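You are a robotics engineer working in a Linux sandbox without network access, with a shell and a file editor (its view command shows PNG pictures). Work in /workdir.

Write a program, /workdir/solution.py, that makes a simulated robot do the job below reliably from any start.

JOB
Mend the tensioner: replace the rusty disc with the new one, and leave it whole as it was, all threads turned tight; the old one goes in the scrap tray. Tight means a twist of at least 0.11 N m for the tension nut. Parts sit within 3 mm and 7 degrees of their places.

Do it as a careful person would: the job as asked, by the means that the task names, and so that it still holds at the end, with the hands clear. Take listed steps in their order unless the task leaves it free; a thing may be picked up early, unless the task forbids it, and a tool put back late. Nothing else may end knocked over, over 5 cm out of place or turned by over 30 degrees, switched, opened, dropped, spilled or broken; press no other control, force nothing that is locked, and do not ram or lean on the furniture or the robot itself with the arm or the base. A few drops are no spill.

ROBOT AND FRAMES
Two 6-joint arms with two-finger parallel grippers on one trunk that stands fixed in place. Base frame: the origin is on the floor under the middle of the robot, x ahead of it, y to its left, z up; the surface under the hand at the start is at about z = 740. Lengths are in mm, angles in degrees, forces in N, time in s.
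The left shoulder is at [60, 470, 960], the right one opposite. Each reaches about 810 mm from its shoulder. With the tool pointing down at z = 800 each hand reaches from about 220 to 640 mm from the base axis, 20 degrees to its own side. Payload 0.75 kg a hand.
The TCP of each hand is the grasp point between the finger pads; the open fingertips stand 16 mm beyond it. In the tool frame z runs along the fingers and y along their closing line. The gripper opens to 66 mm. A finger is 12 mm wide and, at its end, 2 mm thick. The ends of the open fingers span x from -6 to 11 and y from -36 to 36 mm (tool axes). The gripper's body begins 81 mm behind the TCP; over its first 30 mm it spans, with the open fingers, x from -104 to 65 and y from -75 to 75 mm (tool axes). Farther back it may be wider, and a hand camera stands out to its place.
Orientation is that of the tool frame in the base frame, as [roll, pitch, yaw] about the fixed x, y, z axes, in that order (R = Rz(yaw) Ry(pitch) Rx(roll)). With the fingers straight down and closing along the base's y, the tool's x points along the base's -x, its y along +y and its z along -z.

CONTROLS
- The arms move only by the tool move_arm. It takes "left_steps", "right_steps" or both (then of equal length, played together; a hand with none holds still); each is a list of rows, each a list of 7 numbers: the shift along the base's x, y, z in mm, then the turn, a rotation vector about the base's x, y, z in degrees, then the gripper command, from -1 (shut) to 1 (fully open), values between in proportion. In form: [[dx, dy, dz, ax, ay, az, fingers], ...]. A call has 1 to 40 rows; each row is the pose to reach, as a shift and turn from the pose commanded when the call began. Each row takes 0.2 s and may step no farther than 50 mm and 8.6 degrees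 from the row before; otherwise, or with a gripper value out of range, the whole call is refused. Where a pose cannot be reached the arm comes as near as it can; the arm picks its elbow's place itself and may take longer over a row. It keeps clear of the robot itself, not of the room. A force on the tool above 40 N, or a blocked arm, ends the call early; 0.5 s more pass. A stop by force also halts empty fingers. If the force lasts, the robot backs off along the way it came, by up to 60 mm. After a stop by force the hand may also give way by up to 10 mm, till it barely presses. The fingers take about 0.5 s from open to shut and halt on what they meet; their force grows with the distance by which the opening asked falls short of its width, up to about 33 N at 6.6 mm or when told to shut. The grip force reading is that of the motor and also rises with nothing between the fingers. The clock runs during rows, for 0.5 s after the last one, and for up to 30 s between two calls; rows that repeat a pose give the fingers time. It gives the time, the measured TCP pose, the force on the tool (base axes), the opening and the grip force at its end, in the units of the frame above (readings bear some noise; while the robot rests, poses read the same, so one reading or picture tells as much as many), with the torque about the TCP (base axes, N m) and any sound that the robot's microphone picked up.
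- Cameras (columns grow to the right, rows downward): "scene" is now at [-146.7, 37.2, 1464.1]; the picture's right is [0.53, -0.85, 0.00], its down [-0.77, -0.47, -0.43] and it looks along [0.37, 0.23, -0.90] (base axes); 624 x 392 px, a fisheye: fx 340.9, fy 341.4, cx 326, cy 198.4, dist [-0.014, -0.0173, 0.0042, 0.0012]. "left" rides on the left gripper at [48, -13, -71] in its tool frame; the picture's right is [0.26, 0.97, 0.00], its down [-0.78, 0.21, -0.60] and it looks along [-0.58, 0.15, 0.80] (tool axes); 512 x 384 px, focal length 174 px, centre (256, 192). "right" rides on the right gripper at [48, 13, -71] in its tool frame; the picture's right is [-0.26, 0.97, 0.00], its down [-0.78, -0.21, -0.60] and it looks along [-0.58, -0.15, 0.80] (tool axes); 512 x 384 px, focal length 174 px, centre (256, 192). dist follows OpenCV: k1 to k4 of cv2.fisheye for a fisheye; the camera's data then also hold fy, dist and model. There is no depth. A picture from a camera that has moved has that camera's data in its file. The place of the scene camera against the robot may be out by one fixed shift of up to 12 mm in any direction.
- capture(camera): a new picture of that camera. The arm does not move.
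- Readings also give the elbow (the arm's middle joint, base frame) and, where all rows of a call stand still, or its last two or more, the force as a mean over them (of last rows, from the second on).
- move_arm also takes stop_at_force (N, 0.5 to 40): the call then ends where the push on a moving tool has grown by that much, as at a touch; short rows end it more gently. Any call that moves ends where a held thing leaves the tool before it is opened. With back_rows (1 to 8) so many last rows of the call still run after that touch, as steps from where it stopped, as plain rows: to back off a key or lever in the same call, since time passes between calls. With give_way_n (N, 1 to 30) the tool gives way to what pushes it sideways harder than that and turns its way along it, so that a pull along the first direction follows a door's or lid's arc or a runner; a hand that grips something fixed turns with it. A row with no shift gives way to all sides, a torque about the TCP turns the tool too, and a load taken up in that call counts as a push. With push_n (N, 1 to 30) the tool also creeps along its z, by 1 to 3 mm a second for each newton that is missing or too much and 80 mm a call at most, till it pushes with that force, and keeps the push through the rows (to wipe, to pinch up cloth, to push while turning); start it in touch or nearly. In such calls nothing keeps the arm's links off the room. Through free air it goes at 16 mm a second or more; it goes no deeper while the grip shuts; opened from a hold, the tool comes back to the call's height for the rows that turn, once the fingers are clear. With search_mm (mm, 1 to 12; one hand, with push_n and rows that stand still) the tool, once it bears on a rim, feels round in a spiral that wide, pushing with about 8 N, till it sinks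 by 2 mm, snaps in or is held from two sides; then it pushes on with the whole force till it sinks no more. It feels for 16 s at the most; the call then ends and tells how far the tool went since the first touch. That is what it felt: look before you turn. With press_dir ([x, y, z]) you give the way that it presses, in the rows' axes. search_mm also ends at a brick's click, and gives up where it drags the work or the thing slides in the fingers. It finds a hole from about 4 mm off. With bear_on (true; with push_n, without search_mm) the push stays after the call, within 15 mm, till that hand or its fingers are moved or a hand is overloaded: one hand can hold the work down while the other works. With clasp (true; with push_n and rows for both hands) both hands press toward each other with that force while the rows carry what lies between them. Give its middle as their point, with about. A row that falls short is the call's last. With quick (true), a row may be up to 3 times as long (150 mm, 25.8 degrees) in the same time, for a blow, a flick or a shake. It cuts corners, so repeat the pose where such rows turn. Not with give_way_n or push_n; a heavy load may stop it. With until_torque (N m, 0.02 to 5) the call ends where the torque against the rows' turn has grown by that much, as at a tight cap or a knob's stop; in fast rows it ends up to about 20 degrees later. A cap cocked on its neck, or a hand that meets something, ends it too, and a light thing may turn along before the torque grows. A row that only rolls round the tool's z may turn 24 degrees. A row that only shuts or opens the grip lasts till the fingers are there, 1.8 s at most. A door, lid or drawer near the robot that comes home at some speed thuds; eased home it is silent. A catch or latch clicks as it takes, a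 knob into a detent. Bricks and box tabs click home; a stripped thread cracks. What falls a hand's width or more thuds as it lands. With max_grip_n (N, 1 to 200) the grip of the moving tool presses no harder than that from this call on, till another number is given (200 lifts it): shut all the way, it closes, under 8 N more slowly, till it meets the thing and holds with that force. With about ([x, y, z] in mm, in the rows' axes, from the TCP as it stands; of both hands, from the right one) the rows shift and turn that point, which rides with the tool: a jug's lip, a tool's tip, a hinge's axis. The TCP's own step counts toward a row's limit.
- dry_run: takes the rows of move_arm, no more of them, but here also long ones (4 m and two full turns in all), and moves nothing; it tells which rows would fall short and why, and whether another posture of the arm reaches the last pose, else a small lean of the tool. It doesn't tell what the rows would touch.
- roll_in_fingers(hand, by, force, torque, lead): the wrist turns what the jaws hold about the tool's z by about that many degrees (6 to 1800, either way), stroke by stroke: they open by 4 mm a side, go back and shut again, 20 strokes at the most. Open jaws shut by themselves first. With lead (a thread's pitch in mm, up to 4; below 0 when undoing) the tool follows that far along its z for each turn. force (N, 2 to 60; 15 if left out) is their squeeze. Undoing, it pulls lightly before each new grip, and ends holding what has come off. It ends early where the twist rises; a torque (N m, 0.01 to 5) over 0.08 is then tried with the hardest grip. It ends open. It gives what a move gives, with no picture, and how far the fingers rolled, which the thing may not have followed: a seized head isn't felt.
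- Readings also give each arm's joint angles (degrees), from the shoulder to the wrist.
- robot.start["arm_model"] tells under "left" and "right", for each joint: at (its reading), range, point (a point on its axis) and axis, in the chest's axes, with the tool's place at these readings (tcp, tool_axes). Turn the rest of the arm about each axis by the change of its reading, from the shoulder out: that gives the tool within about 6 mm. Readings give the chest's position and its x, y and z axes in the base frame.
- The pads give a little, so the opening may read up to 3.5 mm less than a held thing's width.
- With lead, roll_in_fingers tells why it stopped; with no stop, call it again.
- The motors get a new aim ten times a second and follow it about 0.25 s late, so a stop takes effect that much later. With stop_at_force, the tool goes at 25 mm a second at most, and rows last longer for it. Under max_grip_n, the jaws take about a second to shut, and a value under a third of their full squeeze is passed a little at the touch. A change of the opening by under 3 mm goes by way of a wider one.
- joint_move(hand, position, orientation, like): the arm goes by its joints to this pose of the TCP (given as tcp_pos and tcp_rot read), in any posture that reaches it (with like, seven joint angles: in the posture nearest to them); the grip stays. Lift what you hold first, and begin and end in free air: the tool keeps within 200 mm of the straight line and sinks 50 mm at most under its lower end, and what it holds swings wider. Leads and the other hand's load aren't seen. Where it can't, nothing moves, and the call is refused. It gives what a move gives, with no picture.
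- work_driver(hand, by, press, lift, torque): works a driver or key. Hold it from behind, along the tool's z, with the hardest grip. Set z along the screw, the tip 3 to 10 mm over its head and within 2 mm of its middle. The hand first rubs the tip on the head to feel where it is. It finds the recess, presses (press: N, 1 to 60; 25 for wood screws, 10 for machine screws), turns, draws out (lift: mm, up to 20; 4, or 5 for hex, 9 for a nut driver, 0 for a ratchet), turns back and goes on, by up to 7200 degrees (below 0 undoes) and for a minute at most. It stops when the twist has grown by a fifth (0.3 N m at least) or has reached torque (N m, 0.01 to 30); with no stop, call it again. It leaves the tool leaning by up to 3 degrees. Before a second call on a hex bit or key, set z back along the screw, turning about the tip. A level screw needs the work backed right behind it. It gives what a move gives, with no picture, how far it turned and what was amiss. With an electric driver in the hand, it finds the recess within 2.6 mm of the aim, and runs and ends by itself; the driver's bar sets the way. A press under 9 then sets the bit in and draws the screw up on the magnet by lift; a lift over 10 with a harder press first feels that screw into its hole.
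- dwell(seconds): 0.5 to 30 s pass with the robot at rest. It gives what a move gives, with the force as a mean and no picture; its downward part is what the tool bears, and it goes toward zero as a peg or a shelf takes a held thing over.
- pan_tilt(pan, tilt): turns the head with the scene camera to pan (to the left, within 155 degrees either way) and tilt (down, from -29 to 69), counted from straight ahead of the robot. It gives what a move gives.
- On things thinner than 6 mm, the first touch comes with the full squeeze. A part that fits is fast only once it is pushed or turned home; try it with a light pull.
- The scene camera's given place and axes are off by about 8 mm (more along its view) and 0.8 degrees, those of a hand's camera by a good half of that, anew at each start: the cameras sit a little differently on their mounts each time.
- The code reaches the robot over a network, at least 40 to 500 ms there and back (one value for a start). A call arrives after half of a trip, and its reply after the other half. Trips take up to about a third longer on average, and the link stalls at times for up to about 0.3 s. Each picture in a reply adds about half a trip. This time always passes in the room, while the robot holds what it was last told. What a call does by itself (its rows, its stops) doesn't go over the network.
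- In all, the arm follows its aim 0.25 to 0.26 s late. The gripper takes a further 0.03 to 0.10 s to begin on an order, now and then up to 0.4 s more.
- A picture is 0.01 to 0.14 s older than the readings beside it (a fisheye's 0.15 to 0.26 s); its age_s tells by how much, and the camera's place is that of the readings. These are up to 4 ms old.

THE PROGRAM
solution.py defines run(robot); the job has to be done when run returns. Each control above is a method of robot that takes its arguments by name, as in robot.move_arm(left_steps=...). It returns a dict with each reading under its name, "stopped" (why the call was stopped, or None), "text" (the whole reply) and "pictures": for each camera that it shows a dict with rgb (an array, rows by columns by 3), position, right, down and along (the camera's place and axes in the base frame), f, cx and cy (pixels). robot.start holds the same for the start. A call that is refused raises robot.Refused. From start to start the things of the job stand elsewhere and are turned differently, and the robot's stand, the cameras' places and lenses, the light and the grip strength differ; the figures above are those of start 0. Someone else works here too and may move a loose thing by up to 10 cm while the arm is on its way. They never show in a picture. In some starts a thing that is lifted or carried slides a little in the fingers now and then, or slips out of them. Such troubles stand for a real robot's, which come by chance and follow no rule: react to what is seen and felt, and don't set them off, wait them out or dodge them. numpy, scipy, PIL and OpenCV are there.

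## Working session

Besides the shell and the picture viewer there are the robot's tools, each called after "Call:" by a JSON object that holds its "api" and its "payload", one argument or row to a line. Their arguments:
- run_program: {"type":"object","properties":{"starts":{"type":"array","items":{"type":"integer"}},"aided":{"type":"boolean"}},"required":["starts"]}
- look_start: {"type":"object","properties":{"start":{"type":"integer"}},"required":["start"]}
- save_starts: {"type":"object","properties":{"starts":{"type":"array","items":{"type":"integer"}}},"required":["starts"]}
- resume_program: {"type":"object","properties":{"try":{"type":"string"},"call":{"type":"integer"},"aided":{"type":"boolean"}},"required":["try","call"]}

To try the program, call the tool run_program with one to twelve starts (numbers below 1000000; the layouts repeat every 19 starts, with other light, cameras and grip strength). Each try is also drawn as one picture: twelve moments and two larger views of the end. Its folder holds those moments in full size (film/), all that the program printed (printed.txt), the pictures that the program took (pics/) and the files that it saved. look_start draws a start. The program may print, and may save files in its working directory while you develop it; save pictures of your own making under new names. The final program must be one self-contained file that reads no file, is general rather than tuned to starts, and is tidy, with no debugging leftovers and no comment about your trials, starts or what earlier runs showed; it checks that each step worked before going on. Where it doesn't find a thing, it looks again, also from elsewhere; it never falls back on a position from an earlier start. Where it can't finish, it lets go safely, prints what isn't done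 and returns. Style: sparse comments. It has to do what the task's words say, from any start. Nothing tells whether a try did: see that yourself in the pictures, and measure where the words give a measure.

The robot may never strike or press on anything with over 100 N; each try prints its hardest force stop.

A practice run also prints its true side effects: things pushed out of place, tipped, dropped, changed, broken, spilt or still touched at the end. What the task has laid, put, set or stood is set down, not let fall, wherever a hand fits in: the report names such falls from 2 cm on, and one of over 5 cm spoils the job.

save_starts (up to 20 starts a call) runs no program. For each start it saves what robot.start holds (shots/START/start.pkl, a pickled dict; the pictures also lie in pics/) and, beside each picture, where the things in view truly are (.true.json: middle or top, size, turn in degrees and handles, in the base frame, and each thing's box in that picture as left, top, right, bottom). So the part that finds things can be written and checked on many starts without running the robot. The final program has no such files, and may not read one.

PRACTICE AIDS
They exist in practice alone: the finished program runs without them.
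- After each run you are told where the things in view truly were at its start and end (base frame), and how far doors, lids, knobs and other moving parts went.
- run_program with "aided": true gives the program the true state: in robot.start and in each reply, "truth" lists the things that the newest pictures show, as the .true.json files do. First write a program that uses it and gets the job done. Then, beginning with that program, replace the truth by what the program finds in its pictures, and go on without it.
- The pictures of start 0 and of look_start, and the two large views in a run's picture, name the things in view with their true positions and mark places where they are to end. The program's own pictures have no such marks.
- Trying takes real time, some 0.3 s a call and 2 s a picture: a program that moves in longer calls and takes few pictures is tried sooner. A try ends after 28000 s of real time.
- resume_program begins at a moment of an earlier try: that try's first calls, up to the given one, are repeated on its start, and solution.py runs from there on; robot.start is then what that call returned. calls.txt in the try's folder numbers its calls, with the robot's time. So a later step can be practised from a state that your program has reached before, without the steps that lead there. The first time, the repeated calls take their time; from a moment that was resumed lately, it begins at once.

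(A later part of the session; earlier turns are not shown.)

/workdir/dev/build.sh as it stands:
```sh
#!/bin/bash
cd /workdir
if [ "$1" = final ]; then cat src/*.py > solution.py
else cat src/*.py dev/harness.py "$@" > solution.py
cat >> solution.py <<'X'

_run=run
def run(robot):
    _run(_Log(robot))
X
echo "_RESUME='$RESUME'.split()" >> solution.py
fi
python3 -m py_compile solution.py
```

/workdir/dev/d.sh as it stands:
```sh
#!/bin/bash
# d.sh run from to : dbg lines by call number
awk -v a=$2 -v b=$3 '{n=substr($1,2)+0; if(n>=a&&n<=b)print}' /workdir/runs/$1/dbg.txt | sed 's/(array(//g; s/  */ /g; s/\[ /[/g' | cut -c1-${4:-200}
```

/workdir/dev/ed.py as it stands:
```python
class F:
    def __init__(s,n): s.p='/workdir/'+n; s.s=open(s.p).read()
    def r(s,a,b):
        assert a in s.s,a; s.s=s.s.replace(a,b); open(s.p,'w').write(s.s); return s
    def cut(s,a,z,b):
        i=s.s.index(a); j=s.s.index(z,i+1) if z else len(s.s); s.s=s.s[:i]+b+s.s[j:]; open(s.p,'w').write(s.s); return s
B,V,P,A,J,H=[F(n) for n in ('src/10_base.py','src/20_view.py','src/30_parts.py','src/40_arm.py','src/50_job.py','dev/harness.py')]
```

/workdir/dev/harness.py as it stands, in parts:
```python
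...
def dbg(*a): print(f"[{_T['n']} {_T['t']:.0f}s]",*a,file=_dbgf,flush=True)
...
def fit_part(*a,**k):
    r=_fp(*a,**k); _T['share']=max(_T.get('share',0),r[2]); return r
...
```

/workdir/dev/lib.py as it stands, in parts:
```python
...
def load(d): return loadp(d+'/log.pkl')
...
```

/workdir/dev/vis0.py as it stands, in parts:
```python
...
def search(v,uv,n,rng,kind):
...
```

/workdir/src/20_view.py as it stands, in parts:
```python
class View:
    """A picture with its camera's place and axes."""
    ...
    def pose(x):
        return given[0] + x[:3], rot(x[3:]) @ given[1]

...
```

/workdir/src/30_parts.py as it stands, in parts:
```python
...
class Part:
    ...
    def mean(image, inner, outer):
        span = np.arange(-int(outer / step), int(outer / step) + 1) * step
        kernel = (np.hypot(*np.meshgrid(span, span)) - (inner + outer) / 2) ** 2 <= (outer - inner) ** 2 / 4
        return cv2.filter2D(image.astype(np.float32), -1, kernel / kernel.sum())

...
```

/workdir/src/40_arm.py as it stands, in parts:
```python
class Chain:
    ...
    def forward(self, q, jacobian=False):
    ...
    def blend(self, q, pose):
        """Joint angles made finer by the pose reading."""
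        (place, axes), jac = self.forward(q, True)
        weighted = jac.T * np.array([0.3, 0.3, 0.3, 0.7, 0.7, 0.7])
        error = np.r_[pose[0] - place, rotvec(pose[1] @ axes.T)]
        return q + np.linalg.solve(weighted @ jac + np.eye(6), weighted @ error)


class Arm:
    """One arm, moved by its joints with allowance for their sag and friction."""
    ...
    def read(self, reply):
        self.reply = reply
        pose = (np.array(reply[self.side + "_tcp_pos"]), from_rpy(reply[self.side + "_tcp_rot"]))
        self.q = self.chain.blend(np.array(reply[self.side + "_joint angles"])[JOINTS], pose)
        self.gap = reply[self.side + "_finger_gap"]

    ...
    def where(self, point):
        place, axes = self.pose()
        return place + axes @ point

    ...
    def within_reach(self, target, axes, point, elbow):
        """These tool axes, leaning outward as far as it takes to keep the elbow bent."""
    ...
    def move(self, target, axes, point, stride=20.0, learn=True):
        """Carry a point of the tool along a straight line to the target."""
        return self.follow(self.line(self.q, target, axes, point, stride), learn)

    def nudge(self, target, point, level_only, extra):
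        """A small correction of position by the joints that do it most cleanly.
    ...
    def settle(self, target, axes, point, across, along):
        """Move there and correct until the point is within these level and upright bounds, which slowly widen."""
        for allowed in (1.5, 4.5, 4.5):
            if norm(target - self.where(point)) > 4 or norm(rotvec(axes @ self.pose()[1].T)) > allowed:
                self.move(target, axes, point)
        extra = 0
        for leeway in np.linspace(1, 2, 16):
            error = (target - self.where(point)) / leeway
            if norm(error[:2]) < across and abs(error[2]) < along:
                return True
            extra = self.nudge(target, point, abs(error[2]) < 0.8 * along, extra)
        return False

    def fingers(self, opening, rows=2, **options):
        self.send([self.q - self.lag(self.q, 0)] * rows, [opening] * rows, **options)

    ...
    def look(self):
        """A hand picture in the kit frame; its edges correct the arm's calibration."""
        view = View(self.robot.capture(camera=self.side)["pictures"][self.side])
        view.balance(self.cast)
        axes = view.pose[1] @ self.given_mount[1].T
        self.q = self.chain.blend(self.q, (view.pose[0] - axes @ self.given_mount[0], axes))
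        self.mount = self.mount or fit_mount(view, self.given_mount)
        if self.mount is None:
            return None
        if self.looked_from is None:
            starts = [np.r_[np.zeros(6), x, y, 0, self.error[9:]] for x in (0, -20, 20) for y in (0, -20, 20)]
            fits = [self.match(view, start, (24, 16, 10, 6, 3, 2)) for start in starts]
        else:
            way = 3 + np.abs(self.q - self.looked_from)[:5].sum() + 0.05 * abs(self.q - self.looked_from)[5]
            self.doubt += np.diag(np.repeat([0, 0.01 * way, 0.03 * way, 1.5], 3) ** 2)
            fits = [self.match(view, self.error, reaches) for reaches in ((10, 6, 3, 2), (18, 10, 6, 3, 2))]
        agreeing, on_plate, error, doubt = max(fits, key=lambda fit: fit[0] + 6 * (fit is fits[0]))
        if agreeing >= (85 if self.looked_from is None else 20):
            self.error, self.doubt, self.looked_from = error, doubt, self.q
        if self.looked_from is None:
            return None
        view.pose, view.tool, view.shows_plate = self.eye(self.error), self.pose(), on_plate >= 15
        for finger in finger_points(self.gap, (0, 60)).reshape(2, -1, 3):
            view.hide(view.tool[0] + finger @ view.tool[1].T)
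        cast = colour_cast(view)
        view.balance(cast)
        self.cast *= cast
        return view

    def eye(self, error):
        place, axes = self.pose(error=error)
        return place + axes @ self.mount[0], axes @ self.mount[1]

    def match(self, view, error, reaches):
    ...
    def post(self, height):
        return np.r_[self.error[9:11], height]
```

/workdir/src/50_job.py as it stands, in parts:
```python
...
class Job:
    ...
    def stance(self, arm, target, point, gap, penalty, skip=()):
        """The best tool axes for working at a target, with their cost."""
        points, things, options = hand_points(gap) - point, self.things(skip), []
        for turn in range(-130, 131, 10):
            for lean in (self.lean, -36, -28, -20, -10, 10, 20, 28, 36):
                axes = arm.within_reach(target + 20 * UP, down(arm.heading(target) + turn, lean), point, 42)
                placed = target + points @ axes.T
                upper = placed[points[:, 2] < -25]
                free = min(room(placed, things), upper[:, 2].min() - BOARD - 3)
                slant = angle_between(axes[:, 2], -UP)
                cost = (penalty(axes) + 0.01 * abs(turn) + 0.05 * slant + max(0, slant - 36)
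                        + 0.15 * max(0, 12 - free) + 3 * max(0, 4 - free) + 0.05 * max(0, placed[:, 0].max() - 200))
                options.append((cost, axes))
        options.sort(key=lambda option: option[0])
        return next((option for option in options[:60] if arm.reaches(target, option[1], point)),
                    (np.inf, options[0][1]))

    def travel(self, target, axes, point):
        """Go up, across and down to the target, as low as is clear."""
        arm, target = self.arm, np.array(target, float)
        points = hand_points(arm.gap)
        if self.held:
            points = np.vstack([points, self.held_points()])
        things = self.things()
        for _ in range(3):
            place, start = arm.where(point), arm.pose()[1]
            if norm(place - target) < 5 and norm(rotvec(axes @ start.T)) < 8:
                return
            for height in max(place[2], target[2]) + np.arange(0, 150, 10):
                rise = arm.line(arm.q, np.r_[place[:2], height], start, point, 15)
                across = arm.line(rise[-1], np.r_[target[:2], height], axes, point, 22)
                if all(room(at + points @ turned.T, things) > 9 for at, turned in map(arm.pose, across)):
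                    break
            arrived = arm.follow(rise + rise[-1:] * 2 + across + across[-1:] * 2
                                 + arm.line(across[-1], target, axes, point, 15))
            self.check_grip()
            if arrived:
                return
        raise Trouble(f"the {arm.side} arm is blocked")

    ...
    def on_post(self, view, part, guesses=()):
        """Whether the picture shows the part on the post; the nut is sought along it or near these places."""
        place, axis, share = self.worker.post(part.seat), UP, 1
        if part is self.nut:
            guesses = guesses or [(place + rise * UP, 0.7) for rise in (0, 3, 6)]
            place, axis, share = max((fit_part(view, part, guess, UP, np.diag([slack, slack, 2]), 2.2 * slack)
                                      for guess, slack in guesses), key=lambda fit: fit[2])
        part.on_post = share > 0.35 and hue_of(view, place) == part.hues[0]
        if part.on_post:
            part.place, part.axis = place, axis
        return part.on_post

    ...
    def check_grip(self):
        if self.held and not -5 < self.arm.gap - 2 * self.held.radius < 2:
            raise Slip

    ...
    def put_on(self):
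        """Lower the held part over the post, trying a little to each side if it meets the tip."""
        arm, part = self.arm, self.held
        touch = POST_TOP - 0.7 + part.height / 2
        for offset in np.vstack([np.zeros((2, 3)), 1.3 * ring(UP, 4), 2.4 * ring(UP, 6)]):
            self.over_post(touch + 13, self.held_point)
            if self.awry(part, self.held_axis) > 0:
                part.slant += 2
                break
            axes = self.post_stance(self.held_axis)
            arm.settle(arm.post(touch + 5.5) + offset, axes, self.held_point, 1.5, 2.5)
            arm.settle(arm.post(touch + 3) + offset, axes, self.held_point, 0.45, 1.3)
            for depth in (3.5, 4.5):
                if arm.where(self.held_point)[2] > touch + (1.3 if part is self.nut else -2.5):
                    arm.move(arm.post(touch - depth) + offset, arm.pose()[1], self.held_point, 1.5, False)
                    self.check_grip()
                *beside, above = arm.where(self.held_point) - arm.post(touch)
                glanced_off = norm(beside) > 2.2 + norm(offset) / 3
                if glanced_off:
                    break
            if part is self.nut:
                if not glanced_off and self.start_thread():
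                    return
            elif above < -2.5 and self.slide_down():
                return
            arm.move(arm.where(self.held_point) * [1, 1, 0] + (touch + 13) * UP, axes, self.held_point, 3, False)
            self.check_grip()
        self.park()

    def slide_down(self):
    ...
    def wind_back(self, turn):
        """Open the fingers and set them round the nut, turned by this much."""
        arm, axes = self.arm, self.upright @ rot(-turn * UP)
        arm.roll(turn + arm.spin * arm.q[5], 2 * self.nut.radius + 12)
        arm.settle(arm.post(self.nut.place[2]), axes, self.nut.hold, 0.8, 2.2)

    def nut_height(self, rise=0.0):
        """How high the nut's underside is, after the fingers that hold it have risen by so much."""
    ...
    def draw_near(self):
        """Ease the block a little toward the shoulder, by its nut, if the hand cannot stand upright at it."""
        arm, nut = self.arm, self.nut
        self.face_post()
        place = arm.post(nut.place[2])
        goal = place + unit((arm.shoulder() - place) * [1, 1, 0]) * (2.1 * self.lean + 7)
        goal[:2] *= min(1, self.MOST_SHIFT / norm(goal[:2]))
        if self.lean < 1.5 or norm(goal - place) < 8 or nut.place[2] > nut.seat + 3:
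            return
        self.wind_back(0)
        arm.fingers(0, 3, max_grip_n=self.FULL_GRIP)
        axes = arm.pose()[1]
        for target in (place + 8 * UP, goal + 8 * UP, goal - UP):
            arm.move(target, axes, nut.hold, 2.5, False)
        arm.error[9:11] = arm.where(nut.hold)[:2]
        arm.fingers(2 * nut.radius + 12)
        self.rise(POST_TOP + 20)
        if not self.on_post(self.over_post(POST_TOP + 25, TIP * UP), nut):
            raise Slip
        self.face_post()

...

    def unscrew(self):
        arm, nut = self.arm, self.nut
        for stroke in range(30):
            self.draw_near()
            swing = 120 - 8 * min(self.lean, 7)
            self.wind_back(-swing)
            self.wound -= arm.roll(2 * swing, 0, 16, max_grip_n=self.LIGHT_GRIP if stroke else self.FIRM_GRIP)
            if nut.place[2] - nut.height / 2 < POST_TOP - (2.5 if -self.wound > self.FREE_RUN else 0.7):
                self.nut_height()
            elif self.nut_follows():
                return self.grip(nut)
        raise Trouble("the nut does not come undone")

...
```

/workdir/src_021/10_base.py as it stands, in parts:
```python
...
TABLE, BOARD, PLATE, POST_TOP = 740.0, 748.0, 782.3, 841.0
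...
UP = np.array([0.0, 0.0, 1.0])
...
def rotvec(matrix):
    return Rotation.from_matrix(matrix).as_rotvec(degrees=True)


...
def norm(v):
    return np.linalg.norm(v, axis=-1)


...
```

```bash
cd /workdir; cat > /tmp/t.py <<'E'
exec(open('/workdir/dev/lib.py').read())
class R: pass
for d in ['024_start17','024_start36','024_start9','020_start13','021_start13','021_start11','024_start34','024_start26']:
    L=load('/workdir/runs/'+d); R.start=L[0][2]
    side='left' if d=='021_start11' else 'right'
    a=Arm(R,side); X=[]
    for i,(n,k,o) in enumerate(L):
        if side+'_tcp_pos' in o: a.read(o); last=(n,k)
        elif side in o['pictures']:
            v=View(o['pictures'][side]); p,ax=a.chain.forward(a.q)
            X.append(np.r_[i,a.q[5],ax.T@(v.pose[0]-p)-a.given_mount[0],rotvec(ax.T@v.pose[1]@a.given_mount[1].T)])
    X=np.array(X)
    if not len(X): continue
    print(d,len(X),'median',np.median(X[:,2:],0),'mad',np.median(abs(X[:,2:5]-np.median(X[:,2:5],0)),0))
    print('    big:',*['%d(%d):%.1f'%(x[0],x[1],norm(x[2:5])) for x in X if norm(x[2:5])>0.8])
E
python3 /tmp/t.py
```

```text
024_start17 60 median [ 0.59  0.58  0.11 -0.    0.01 -0.01] mad [0.29 0.31 0.09]
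    big: 7(-53):1.5 9(-14):1.4 12(0):0.9 22(0):1.0 26(-105):2.2 31(-110):2.3 36(-116):2.4 40(-119):2.1 44(-119):2.3 51(-118):2.1 56(-120):2.3 64(-120):2.4 70(-119):2.7 72(-119):2.3 92(-83):2.8 97(-83):2.3 100(0):0.9 107(0):0.9 109(-18):1.1 119(0):0.9 125(0):1.1 127(-19):0.9 132(-19):1.3 167(0):1.1 173(0):1.2 176(0):1.5 178(0):1.0 190(0):0.9 211(0):0.9 214(-9):1.5 216(-9):1.2 219(-9):1.2 235(0):0.9 248(0):1.0 251(1):1.0 253(0):1.0 266(150):2.2 272(104):1.4 275(104):1.4 280(103):1.4 285(102):1.2 292(103):1.5 295(104):1.2 301(104):1.2 330(110):1.6 355(108):1.3
024_start36 63 median [-0.71  0.17  0.09 -0.04  0.01 -0.02] mad [0.31 0.33 0.1 ]
    big: 7(-51):1.5 9(-14):1.3 26(-104):1.8 36(0):1.0 43(-120):2.0 46(-120):2.2 50(-119):2.1 56(-120):2.1 60(-120):2.1 65(-120):1.8 71(-120):2.1 77(-120):1.8 79(-120):1.8 103(-83):2.1 109(-84):2.0 118(0):0.9 135(0):0.9 137(-19):0.9 142(-19):0.9 173(0):1.0 175(0):1.0 177(-14):1.1 202(0):1.2 204(0):0.9 207(0):1.0 209(-1):0.9 229(0):0.9 242(-1):1.2 245(0):1.0 247(0):1.2 251(0):1.0 254(0):0.8 256(0):0.9 279(0):0.8 289(148):1.6 294(103):1.1 299(103):1.1 306(104):0.9 311(103):0.9 317(103):1.1 348(108):1.4 375(109):1.0 392(-36):1.6
024_start9 79 median [-1.08 -0.16  0.2   0.09  0.01  0.01] mad [0.46 0.24 0.11]
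    big: 7(-46):1.9 9(-6):1.1 12(0):1.0 25(0):1.0 29(-81):2.8 40(0):1.0 46(-101):2.8 56(0):1.4 61(-114):2.8 65(-113):2.8 70(-113):3.2 74(14):0.8 80(-112):3.4 86(-110):2.9 92(-113):2.8 95(-113):2.8 101(-120):3.1 106(0):1.2 114(-114):3.0 116(-114):2.9 118(-38):1.9 125(-38):1.9 128(1):1.1 135(1):1.1 140(1):1.0 143(0):0.9 153(0):1.3 155(-8):1.1 157(-18):1.9 162(-18):1.6 165(0):1.2 172(0):1.0 174(-8):1.1 181(-8):1.1 184(1):1.2 186(1):1.6 189(1):1.1 191(1):0.9 201(0):1.8 204(-18):1.7 208(-18):1.8 212(-19):1.8 215(-18):1.7 217(0):1.0 225(0):1.1 233(1):1.3 244(0):0.9 253(0):1.1 260(0):1.1 276(1):1.0 279(1):0.9 282(1):1.1 288(1):1.1 290(0):1.0 296(0):1.2 311(0):1.1 314(-59):2.2 316(-58):2.1 318(-58):2.1 320(-58):2.1 323(-58):2.2 325(0):1.4 338(74):0.8 343(93):1.3 349(92):1.0 352(92):1.1 356(93):1.2 360(92):1.2 363(93):1.2 376(1):1.1 380(104):1.5 384(104):1.2 410(109):1.8 435(109):1.5 451(-45):2.0
020_start13 63 median [-0.8  -0.37  0.07 -0.05 -0.13 -0.02] mad [0.32 0.24 0.08]
    big: 7(-50):1.9 9(-9):1.3 12(0):1.2 16(-118):3.2 19(-119):2.9 24(-119):2.7 35(-119):2.7 40(-119):2.9 46(-118):2.7 52(-118):2.5 60(-118):2.8 68(-119):2.9 70(-119):2.4 72(0):0.9 80(1):1.1 89(1):0.9 91(0):0.9 96(0):1.2 99(1):1.0 105(1):1.1 112(20):0.8 115(1):0.9 124(0):1.4 131(0):1.5 155(20):1.0 158(0):1.2 168(0):1.3 171(0):1.5 177(0):1.4 180(0):1.0 182(0):1.2 197(0):1.1 209(1):1.0 220(1):0.8 223(0):1.3 226(0):1.4 228(0):1.4 230(0):1.1 233(0):1.2 235(0):1.0 247(0):1.0 250(0):1.1 258(1):1.2 273(150):2.2 277(104):1.3 283(104):1.2 287(105):1.5 293(103):1.0 303(104):1.0 309(-102):2.3 336(105):1.4 342(105):1.4 347(105):1.2 378(106):1.5
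021_start13 60 median [-0.93 -0.43  0.06 -0.05 -0.13 -0.02] mad [0.28 0.22 0.11]
    big: 7(-51):2.2 9(-9):1.8 12(0):1.2 18(-119):3.0 21(-119):3.0 28(-117):2.8 32(-118):2.7 36(-118):3.2 40(-118):2.7 48(-118):2.7 55(-118):2.6 62(-118):2.9 64(-118):2.9 66(10):0.9 76(1):1.0 81(1):0.9 83(0):0.9 88(1):0.8 91(1):1.4 97(1):0.9 99(0):1.4 104(0):1.2 107(1):0.9 116(1):0.8 118(0):2.1 123(0):1.4 149(10):1.0 151(10):1.1 154(10):1.1 156(2):1.2 166(1):1.0 169(0):1.2 172(0):1.4 181(0):1.4 187(0):1.2 190(0):1.5 192(1):1.2 208(1):1.1 211(0):1.3 219(0):1.3 221(0):1.2 224(0):1.2 226(1):1.1 243(1):1.3 246(10):1.0 249(10):1.2 252(10):0.8 254(1):1.2 261(151):1.8 266(104):1.3 272(103):1.4 277(103):1.1 282(104):1.0 287(103):1.6 292(103):0.9 303(103):1.1 331(109):1.2 358(109):1.3 385(-20):1.5
021_start11 57 median [ 0.27 -0.08  0.    0.   -0.01  0.05] mad [0.11 0.13 0.15]
    big: 137(9):0.8 178(-1):0.9 181(0):1.1 191(0):1.7 194(0):1.0
024_start26 61 median [ 1.06  0.31 -0.01 -0.07 -0.12 -0.04] mad [0.19 0.21 0.13]
    big: 7(-40):1.6 9(-4):1.2 12(-2):1.3 22(-121):1.9 27(-121):1.9 31(-119):1.8 35(-120):1.9 41(-121):1.6 45(-121):1.9 51(-119):2.0 58(-121):1.8 64(-121):2.0 71(-120):2.1 74(-120):2.0 76(-1):1.1 82(-1):1.3 85(-1):1.1 91(-2):1.0 93(-1):1.2 98(-1):1.2 101(-1):1.2 107(-1):1.0 109(-1):1.0 114(-1):1.0 117(-1):1.2 126(-1):1.1 133(0):1.0 164(-1):1.2 183(-2):2.8 191(-1):1.4 195(-1):1.2 198(-1):1.4 200(-1):1.1 212(-1):1.2 215(-1):1.1 222(0):1.1 225(0):1.2 227(-1):1.1 236(-2):1.1 239(-21):1.5 244(-20):1.4 253(-21):1.5 256(-20):1.7 258(-1):1.3 269(-1):1.3 272(-1):1.1 275(-1):1.3 278(-1):1.1 280(-1):1.1 291(148):1.5 310(103):0.9 314(103):0.9 321(104):0.9 358(105):0.8 388(111):1.0 409(-32):1.5
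```

```bash
cd /workdir; cat > /tmp/t.py <<'E'
exec(open('/workdir/dev/lib.py').read())
class R: pass
for d in ['024_start17','024_start36','024_start9','021_start13','021_start11','024_start34','024_start26','023_start8','023_start6']:
  L=load('/workdir/runs/'+d); R.start=L[0][2]
  for side in ('left','right'):
    a=Arm(R,side); A=[];B=[];I=[];W=[]
    for i,(n,k,o) in enumerate(L):
        if side+'_tcp_pos' in o: a.read(o); last=(n,k)
        elif side in o['pictures']:
            v=View(o['pictures'][side]); p,ax=a.chain.forward(a.q)
            A.append(np.c_[ax,np.eye(3)]); B.append(v.pose[0]-p-ax@a.given_mount[0]); I.append(i); W.append(rotvec(v.pose[1]@a.given_mount[1].T@ax.T))
    if len(A)<20: continue
    A=np.vstack(A);B=np.hstack(B)
    x=np.linalg.solve(A.T@A+0.05*np.eye(6),A.T@B); r=(B-A@x).reshape(-1,3)
    W=np.hstack(W);y=np.linalg.solve(A.T@A+0.05*np.eye(6),A.T@W)
    print(d,side,x,'rms',r.std(0),'rot',y,'big',*['%d:%s'%(i,e.round(1)) for i,e in zip(I,r) if norm(e)>0.7])
E
python3 /tmp/t.py
```

```text
024_start17 right [ 0.06  1.3  -0.18  0.07 -1.14 -0.27] rms [0.13 0.17 0.21] rot [-0.03  0.03 -0.01 -0.03 -0.05  0.01] big 216:[0.4 0.5 1.1]
024_start36 right [-0.81 -0.64 -0.26 -0.76  0.63 -0.33] rms [0.18 0.15 0.18] rot [-0.04 -0.03 -0.03 -0.04  0.04 -0.01] big
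024_start9 right [-0.76 -1.33  0.25 -0.83  1.05  0.06] rms [0.13 0.16 0.21] rot [ 0.05  0.09 -0.    0.05 -0.09 -0.02] big 201:[0.  0.5 1. ]
021_start13 right [-0.16 -1.31  0.49 -0.11  1.41  0.48] rms [0.19 0.16 0.25] rot [ 0.05 -0.15 -0.08  0.06  0.1  -0.05] big 104:[-0.3 -0.3 -0.7] 118:[0.1 0.1 1.1] 243:[-0.1 -0.   0.9]
021_start11 left [ 0.22 -0.07 -0.22 -0.04  0.05 -0.17] rms [0.22 0.17 0.35] rot [-0.01 -0.03  0.01  0.02  0.02 -0.04] big 9:[ 0.2 -0.1 -0.7] 157:[ 0.6 -0.4 -0.4] 181:[-0.  -0.4  1. ] 191:[-0.1 -0.1  1.6] 194:[ 0.1 -0.6  0.8]
024_start34 left [-0.11 -0.01 -0.79  0.18 -0.09 -0.78] rms [0.18 0.18 0.16] rot [-0.02 -0.01 -0.02 -0.05 -0.03 -0.05] big 141:[ 0.5 -0.5 -0.2]
024_start26 right [ 0.39  0.84 -0.3   0.28 -1.   -0.3 ] rms [0.15 0.17 0.3 ] rot [ 0.03 -0.11  0.01  0.06  0.1   0.06] big 183:[-0.2 -0.7 -1.9]
023_start8 left [ 0.12  0.19 -0.6   0.16 -0.17 -0.54] rms [0.25 0.24 0.22] rot [-0.06 -0.02  0.1  -0.07 -0.01  0.05] big 145:[ 0.4 -0.9 -0.2] 176:[ 0.9 -0.7 -0.2] 401:[0.1 0.1 0.7]
023_start8 right [ 1.25  0.01 -0.06  1.35  0.14 -0.1 ] rms [0.16 0.15 0.27] rot [-0.05  0.02 -0.05 -0.05 -0.01 -0.03] big 80:[ 0.3 -0.   1. ] 203:[-0.1 -0.3 -1.2] 335:[-0.3 -0.1 -1.2]
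023_start6 left [-0.08  0.22 -0.54  0.06 -0.11 -0.54] rms [0.16 0.16 0.17] rot [-0.06  0.09 -0.01 -0.08 -0.09  0.02] big
```

```bash
cd /workdir; dev/d.sh 024_start26 158 198 200 | grep -v "stops so far" | sed 's/ F .*//' | cut -c1-170
```

```text
[158 305s] look left 55/2.4999999999491807 tcp [-101.09 103.27 798.82] shift [0.33 0.71 -0.16] tilt [3.41 -19.24] gap 46.3 block [-4.68 -5.31 2.63] [-5., -4., 795.]), -87
[158 305s] == see new disc True err [-0.2 0.9 0.2] tilt 0/0 0.89
[158 305s] >> pick new disc
[159 310s] mv l 15 tcp [-102. 103.6 945.4] err [-0.9 0.3 0.1] dq [0. -15.79 -9.34 -8.54 24.35 10.6 ] miss [0.15 -0.11 0.09 -0.24 0.06 0.25]
[163 323s] mv r 43 tcp [-99. 103.5 798.6] err [0.6 0.2 0.3] dq [53.19 73.31 -70.06 -0.15 -12.26 29.03] miss [-0.08 1.2 -2.5 0.11 2.11 -0.13]
[164 323s] look right 68/2.999999999971308 tcp [-100. 104.24 799.51] shift [-0.96 0.7 0.96] tilt [1.78 5.37] gap 48.4 block [-4.9 -4.11 2.84] [-5., -4., 795.]), -87.0, 0)
[164 323s] == see new disc True err [0.2 1.2 -0.4] tilt 0/0 0.97
[165 325s] mv r 2 tcp [-98.5 104.5 766. ] err [0.7 0.9 -0.1] dq [0.03 1.61 3.37 -0.38 -5.83 0.01] miss [-0.08 1.35 -2.76 0.18 2.17 -0.09]
[166 326s] mv r 1 tcp [-97.4 106.9 775.5] err [1.6 3.1 9.5] dq [0.02 0. 0. 0. 0.25 0. ] miss [-0.03 0.12 -2.08 -0. 1.66 -0.01]
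[167 328s] mv r 1 tcp [-99.1 103.7 764.5] err [0.1 -0.3 -1.6] dq [0.04 0.88 0. 0. 0.14 0. ] miss [-0.04 0.98 -1.71 0.08 1.36 -0.02]
[168 329s] mv r 1 tcp [-97. 108.4 773.9] err [2.2 4.2 7.8] dq [0.03 -0.14 0. 0. 0.03 0. ] miss [-0.04 0.87 -3.24 0. 1.94 -0.01]
[169 330s] mv r 1 tcp [-98.3 104.8 764.5] err [0.9 0.5 -1.5] dq [0.04 0.72 0. 0. 0.64 0. ] miss [-0.07 1.86 -3.48 0.02 2.29 -0.09]
[170 332s] mv r 1 tcp [-97.1 107.2 774.1] err [2.1 2.6 8.1] dq [0.07 -0.14 0. 0. 0.3 0. ] miss [-0.14 0.11 -1.77 0.17 1.08 -0.11]
[171 333s] mv r 1 tcp [-97. 106.4 774.1] err [2.2 1.8 8.1] dq [0.1 0.76 0. 0. 0.19 0. ] miss [-0.1 0.09 -1.73 -0.1 1.22 0. ]
[172 334s] mv r 1 tcp [-97.6 105.7 771.6] err [1.9 0.9 5.6] dq [0.16 0.76 0. 0. -0.02 0. ] miss [-0.13 -0.64 0.22 -0.01 -0.08 0.07]
[174 336s] mv r 1 tcp [-97.4 105.5 772.2] err [1.7 1.8 8.9] dq [0.06 0.78 0. 0. -0.08 0. ] miss [-0.05 -1.04 0.41 -0.08 -0.13 -0.25]
[175 338s] mv r 1 tcp [-97.3 105.7 772. ] err [2.1 1.9 8.7] dq [0.11 0.84 0. 0. -0.14 0. ] miss [-0.1 -1.05 0.48 -0.06 -0.28 -0.03]
[176 339s] mv r 1 tcp [-97.7 105.6 770.3] err [2.2 1.6 7. ] dq [0.16 0.82 0. 0. -0.05 0. ] miss [-0.12 -1.19 1.08 -0.02 -0.81 -0.18]
[177 341s] mv r 1 tcp [-97.3 106.8 772.6] err [1.9 3.2 9.2] dq [0.06 0.66 0. 0. 0.04 0. ] miss [-0.07 -0.07 -1.61 0.06 0.94 -0.21]
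[178 343s] mv r 1 tcp [-99.4 108.2 775. ] err [-0.3 3.6 9. ] dq [0.08 0.62 0. 0. 0.2 0. ] miss [0.22 -0.58 -0.53 -0.19 0.25 0.17]
[179 344s] mv r 1 tcp [-99.1 107.2 775.3] err [0.1 3.5 11.9] dq [-0.18 1.09 0. 0. 0.13 0. ] miss [0.11 -1.49 0.74 0.01 -0.38 -0.09]
[180 345s] mv r 1 tcp [-97. 107.6 775.5] err [2.2 3.9 12.1] dq [-0.12 1.13 0. 0. -0.13 0. ] miss [-0.06 -1.19 0.11 0.01 -0.25 -0.09]
[181 347s] mv r 1 tcp [-97.7 106.6 771.4] err [1.5 2.9 8. ] dq [0.05 1.14 0. 0. 0.18 0. ] miss [0. -0.48 -0.54 -0.1 0.18 -0.01]
[182 349s] mv r 1 tcp [-97.6 107.1 771. ] err [1.3 2.6 5. ] dq [0.03 0.5 0. 0. 0.18 0. ] miss [-0.01 -0.29 -0.36 -0.01 -0.13 0.01]
[183 349s] look right 49/0.0 tcp [-98.51 107.33 771.58] shift [-0.93 0.19 0.62] tilt [1.02 2.34] gap 48.4 block [-4.89 -4.23 2.83] [-5., -4., 795.]), -87.0, 0)
[183 349s] == see new disc True err [0.3 1.6 -0.8] tilt 0/0 0.97
[184 350s] mv r 1 tcp [-98.1 106.4 767.6] err [1. 2.3 1.4] dq [-0.09 -7.51 16.41 0.08 -12.85 0.83] miss [0. -0.08 -0.06 -0.04 -0.56 -0.02]
[185 352s] mv r 1 tcp [-99. 104.8 767.6] err [0.1 0.7 1.4] dq [0.01 0.11 0. 0. 0.62 0. ] miss [0.01 -0.04 -0.19 0.01 0.1 -0.3 ]
[186 353s] mv r 1 tcp [-98.6 105. 770.3] err [0.5 0.9 4.1] dq [-0.01 0.13 0. 0. 0.07 0. ] miss [0.01 -0.13 -0.55 -0.06 0.58 0. ]
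[187 354s] mv r 1 tcp [-98.2 106.3 771.3] err [1. 2.4 5.9] dq [0.01 0.46 0. 0. -0.09 0. ] miss [-0. -0.1 -0.93 0. 0.63 0. ]
[188 356s] mv r 1 tcp [-98.7 105.3 768.1] err [0.4 1.1 2. ] dq [-0. 0.48 0. 0. 0.2 0. ] miss [0. 0.05 -0.48 0.01 0.26 0.04]
[189 358s] mv r 1 tcp [-98.3 105.7 770.6] err [0.7 1.5 4.5] dq [-0.01 0.18 0. 0. 0.15 0. ] miss [-0.01 -0. -0.87 -0.02 0.71 -0.05]
[190 359s] mv r 1 tcp [-98.7 105.1 767.3] err [0.4 0.7 1.1] dq [0.01 0.43 0. 0. 0.04 0. ] miss [-0.01 0.03 -0.28 -0. 0.11 0. ]
[191 359s] look right 49/0.0 tcp [-99.64 103.13 764.9 ] shift [-0.99 -1.92 -2.35] tilt [1.89 4.53] gap 48.4 block [-4.92 -4.02 2.81] [-5., -4., 795.]), -87.0, 0)
[191 359s] == see new disc True err [0.2 1.4 -0.3] tilt 0/0 0.93
[192 361s] mv r 1 tcp [-99.1 103.4 764.9] err [0.1 -0.5 -1.2] dq [-0.03 -1.79 3.48 0.06 -3.27 0.37] miss [0.01 -0.27 0.81 -0.09 -0.74 -0.15]
[193 362s] mv r 1 tcp [-99.7 103.2 764.9] err [-0.5 -0.6 -1.2] dq [0.02 -0.11 0. 0. 0.01 0. ] miss [0.05 -0.19 0.63 -0.11 -0.49 0.11]
[194 363s] mv r 1 tcp [-98.9 103.8 765.7] err [0.4 0.1 -0.4] dq [-0.02 -0.11 0. 0. -0.08 0. ] miss [0. -0.08 0.26 -0.1 -0.35 0.07]
[195 363s] look right 46/0.0 tcp [-99.47 103.28 765.67] shift [-0.56 -0.54 -0.03] tilt [2.87 6.45] gap 48.4 block [-4.92 -4.01 2.81] [-5., -4., 795.]), -87.0, 0)
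[195 363s] == see new disc True err [0.2 1.6 -0.4] tilt 0/0 0.94
[197 368s] mv r 5 tcp [-98.9 102.7 787.2] err [0.2 -1.1 -4. ] dq [-0.07 -1.23 -2.64 0.41 4.47 -0.04] miss [-0.06 0.37 0.02 -0. -0.07 -0.08]
[198 368s] look right 50/0.9999999999907401 tcp [-99.47 102.13 787.11] shift [-0.53 -0.6 -0.05] tilt [2.27 5.64] gap 32.4 block [-4.93 -3.78 2.86] [-5., -4., 795.]), -87.
[198 368s] == in_hand new disc [2.47 -0.06 12.74] off 7.4 err [0.2 1.1 -0.8] tilt 1/1 0.89
[198 368s] >> put_on new disc
```

```bash
cd /workdir; cat > /tmp/t.py <<'E'
exec(open('/workdir/dev/lib.py').read())
L=load('/workdir/runs/024_start26')
for i in range(163,198):
    o=L[i][2]
    if 'right_joint angles' in o: print(i,o['right_joint angles'],end='; ')
print()
import re
# number of single-step moves between a hover look and the next look, by elbow
rows=[]
for d in sorted(glob.glob('/workdir/runs/02[134]*')):
    L=load(d); n=0; step=''
    for l in open(d+'/dbg.txt'):
        i=int(re.match(r'\[(\d+)',l)[1])
        if '>>' in l: step=l.split()[3]
        m=re.search(r' mv (.) (\d+) ',l)
        if m and m[2]=='1':
            if n==0: q=L[i][2][{'l':'left','r':'right'}[m[1]]+'_joint angles']; st=step
            n+=1
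        elif (m or ' look ' in l) and n: rows.append((st,q[1],q[3],n)); n=0
for st in ('pick','put_on','pull_off','unscrew'):
    X=np.array([r[1:] for r in rows if r[0]==st]); print(st)
    for lo,hi in((0,41),(41,44),(44,47),(47,50),(50,55),(55,65),(65,150)):
        m=(X[:,1]>=lo)&(X[:,1]<hi)
        if m.any(): print('  ',lo,m.sum(),'mean %.1f max %d'%(X[m,2].mean(),X[m,2].max()),'q1max',X[m,0].max())
E
python3 /tmp/t.py
```

```text
163 [68.1, 61.7, 0.0, 38.8, -0.5, 73.1, -1.1]; 165 [68.1, 64.6, 0.0, 39.5, -0.7, 69.5, -1.2]; 166 [68.1, 64.7, 0.0, 37.4, -0.7, 71.4, -1.2]; 167 [68.1, 66.6, 0.0, 35.7, -0.6, 72.9, -1.2]; 168 [68.1, 67.3, 0.0, 32.5, -0.6, 74.9, -1.2]; 169 [68.1, 69.9, 0.0, 29.0, -0.6, 77.8, -1.3]; 170 [68.0, 69.8, 0.0, 27.2, -0.4, 79.2, -1.4]; 171 [68.0, 70.7, 0.0, 25.5, -0.5, 80.6, -1.4]; 172 [68.0, 70.8, 0.0, 25.7, -0.5, 80.5, -1.3]; 173 [68.0, 70.9, 0.0, 25.8, -0.6, 80.3, -1.3]; 174 [68.0, 70.5, 0.0, 26.1, -0.6, 80.3, -1.6]; 175 [68.0, 70.3, 0.0, 26.6, -0.7, 79.9, -1.6]; 176 [68.0, 70.0, 0.0, 27.7, -0.7, 79.0, -1.8]; 177 [68.0, 70.6, 0.0, 26.1, -0.6, 80.0, -2.0]; 178 [68.4, 70.6, 0.0, 25.6, -0.8, 80.5, -1.8]; 179 [68.3, 70.2, 0.0, 26.3, -0.8, 80.2, -1.9]; 180 [68.1, 70.1, 0.0, 26.4, -0.8, 79.8, -2.0]; 181 [68.1, 70.8, 0.0, 25.9, -0.9, 80.2, -2.0]; 182 [68.2, 71.0, 0.0, 25.5, -0.9, 80.2, -2.0]; 184 [68.1, 63.5, 0.0, 42.1, -0.8, 67.0, -1.2]; 185 [68.1, 63.6, 0.0, 41.9, -0.8, 67.7, -1.5]; 186 [68.1, 63.6, 0.0, 41.3, -0.9, 68.3, -1.5]; 187 [68.1, 63.9, 0.0, 40.4, -0.9, 68.9, -1.5]; 188 [68.1, 64.5, 0.0, 39.9, -0.9, 69.3, -1.5]; 189 [68.1, 64.6, 0.0, 39.0, -0.9, 70.2, -1.5]; 190 [68.1, 65.1, 0.0, 38.8, -0.9, 70.4, -1.5]; 192 [68.1, 62.9, 0.0, 43.2, -0.9, 66.5, -1.3]; 193 [68.2, 62.6, 0.0, 43.8, -1.0, 66.0, -1.2]; 194 [68.1, 62.4, 0.0, 44.1, -1.1, 65.6, -1.1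]; 196 [68.2, 62.2, 0.0, 44.5, -1.2, 65.5, -1.1]; 197 [68.0, 61.4, 0.0, 41.9, -0.8, 69.9, -1.2]; 
pick
   0 5 mean 4.8 max 16 q1max 66.3
   41 32 mean 3.1 max 8 q1max 63.7
   44 5 mean 2.6 max 4 q1max 62.3
   47 10 mean 2.8 max 8 q1max 60.4
   50 2 mean 2.0 max 2 q1max 58.1
   55 17 mean 3.5 max 9 q1max 56.4
   65 85 mean 1.9 max 8 q1max 51.7
put_on
   0 15 mean 7.1 max 17 q1max 56.1
   41 22 mean 5.3 max 15 q1max 54.2
   44 15 mean 4.5 max 9 q1max 53.0
   47 10 mean 5.3 max 9 q1max 51.4
   50 10 mean 4.6 max 9 q1max 49.0
   55 7 mean 4.0 max 7 q1max 44.6
   65 41 mean 5.2 max 15 q1max 41.3
pull_off
   0 3 mean 2.3 max 3 q1max 60.7
   41 4 mean 3.5 max 6 q1max 57.7
   44 16 mean 2.8 max 8 q1max 57.2
   47 6 mean 2.2 max 4 q1max 55.3
   50 7 mean 2.6 max 5 q1max 53.7
   55 5 mean 2.8 max 4 q1max 51.6
   65 23 mean 1.7 max 3 q1max 45.3
unscrew
   0 6 mean 1.7 max 2 q1max 57.2
   41 39 mean 2.3 max 7 q1max 55.1
   44 64 mean 2.4 max 10 q1max 54.1
   47 20 mean 1.9 max 5 q1max 52.4
   50 46 mean 2.2 max 7 q1max 50.6
   55 3 mean 1.7 max 2 q1max 47.8
   65 73 mean 1.8 max 5 q1max 42.0
```

```bash
cd /workdir
python3 - <<'E'
exec(open('dev/ed.py').read())
A.r('''        axes = view.pose[1] @ self.given_mount[1].T
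        self.q = self.chain.blend(self.q, (view.pose[0] - axes @ self.given_mount[0], axes))
''','')
A.r('''            extra = self.nudge(target, point, abs(error[2]) < 0.8 * along, extra)
''','''            if self.q[2] < 36:
                self.move(target, axes, point)
            else:
                extra = self.nudge(target, point, abs(error[2]) < 0.8 * along, extra)
''')
J.r('lean), point, 42)','lean), point, 47)')
J.cut('        self.wind_back(0)\n','        arm.error[9:11] = arm.where(nut.hold)[:2]','''        axes = arm.within_reach(place, self.upright, nut.hold, 65)
        self.wind_back(0)
        arm.settle(place, axes, nut.hold, 1.2, 2)
        arm.fingers(0, 3, max_grip_n=self.FULL_GRIP)
        for target in (place + 4 * UP, goal + 4 * UP, goal):
            arm.move(target, axes, nut.hold, 2.5, False)
            arm.look() #DEV
''')
J.cut('''        for _ in range(3):
            place, height = arm.where(nut.hold), nut.place[2]''','    def unscrew','''        start = arm.where(nut.hold)
        for _ in range(3):
            place, height = arm.where(nut.hold), nut.place[2]
            arm.move(place + 7 * UP, arm.pose()[1], nut.hold, 2, False)
            try:
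                if self.nut_height(arm.where(nut.hold)[2] - place[2]) > POST_TOP + 3.5:
                    return True
            except Slip:
                arm.move(arm.post(start[2]), arm.pose()[1], nut.hold, 2, False)
                raise
            if nut.place[2] < height + 2 and not arm.reply["stopped"]:
                break
        return False

''')
J.r('''            arm.move(arm.where(self.held_point) * [1, 1, 0] + (touch + 13) * UP, axes, self.held_point, 3, False)
            self.check_grip()
''','''            arm.move(arm.where(self.held_point) * [1, 1, 0] + (touch + 13) * UP, axes, self.held_point, 3, False)
            self.check_grip()
            self.held_view = None
''')
J.r('''            place, axis, share = max((fit_part(view, part, guess, UP, np.diag([slack, slack, 2]), 2.2 * slack)
                                      for guess, slack in guesses), key=lambda fit: fit[2])
''','''            fits = [fit_part(view, part, guess, UP, np.diag([slack, slack, 2]), 2.2 * slack, 4 + 2 * slack)
                    for guess, slack in guesses]
            place, axis, share = max(fits, key=lambda fit: fit[2] + 0.08 * (fit is fits[0]))
''')
E
dev/build.sh; sed -n '/def draw_near/,/def unscrew/p' src/50_job.py
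```

```text
    def draw_near(self):
        """Ease the block a little toward the shoulder, by its nut, if the hand cannot stand upright at it."""
        arm, nut = self.arm, self.nut
        self.face_post()
        place = arm.post(nut.place[2])
        goal = place + unit((arm.shoulder() - place) * [1, 1, 0]) * (2.1 * self.lean + 7)
        goal[:2] *= min(1, self.MOST_SHIFT / norm(goal[:2]))
        if self.lean < 1.5 or norm(goal - place) < 8 or nut.place[2] > nut.seat + 3:
            return
        axes = arm.within_reach(place, self.upright, nut.hold, 65)
        self.wind_back(0)
        arm.settle(place, axes, nut.hold, 1.2, 2)
        arm.fingers(0, 3, max_grip_n=self.FULL_GRIP)
        for target in (place + 4 * UP, goal + 4 * UP, goal):
            arm.move(target, axes, nut.hold, 2.5, False)
            arm.look() #DEV
        arm.error[9:11] = arm.where(nut.hold)[:2]
        arm.fingers(2 * nut.radius + 12)
        self.rise(POST_TOP + 20)
        if not self.on_post(self.over_post(POST_TOP + 25, TIP * UP), nut):
            raise Slip
        self.face_post()

    def nut_follows(self):
        """Pull lightly: a free nut comes along, on a caught one the fingers slide."""
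        arm, nut = self.arm, self.nut
        arm.fingers(0, max_grip_n=self.SLIDING_GRIP)
        start = arm.where(nut.hold)
        for _ in range(3):
            place, height = arm.where(nut.hold), nut.place[2]
            arm.move(place + 7 * UP, arm.pose()[1], nut.hold, 2, False)
            try:
                if self.nut_height(arm.where(nut.hold)[2] - place[2]) > POST_TOP + 3.5:
                    return True
            except Slip:
                arm.move(arm.post(start[2]), arm.pose()[1], nut.hold, 2, False)
                raise
            if nut.place[2] < height + 2 and not arm.reply["stopped"]:
                break
        return False

    def unscrew(self):
```

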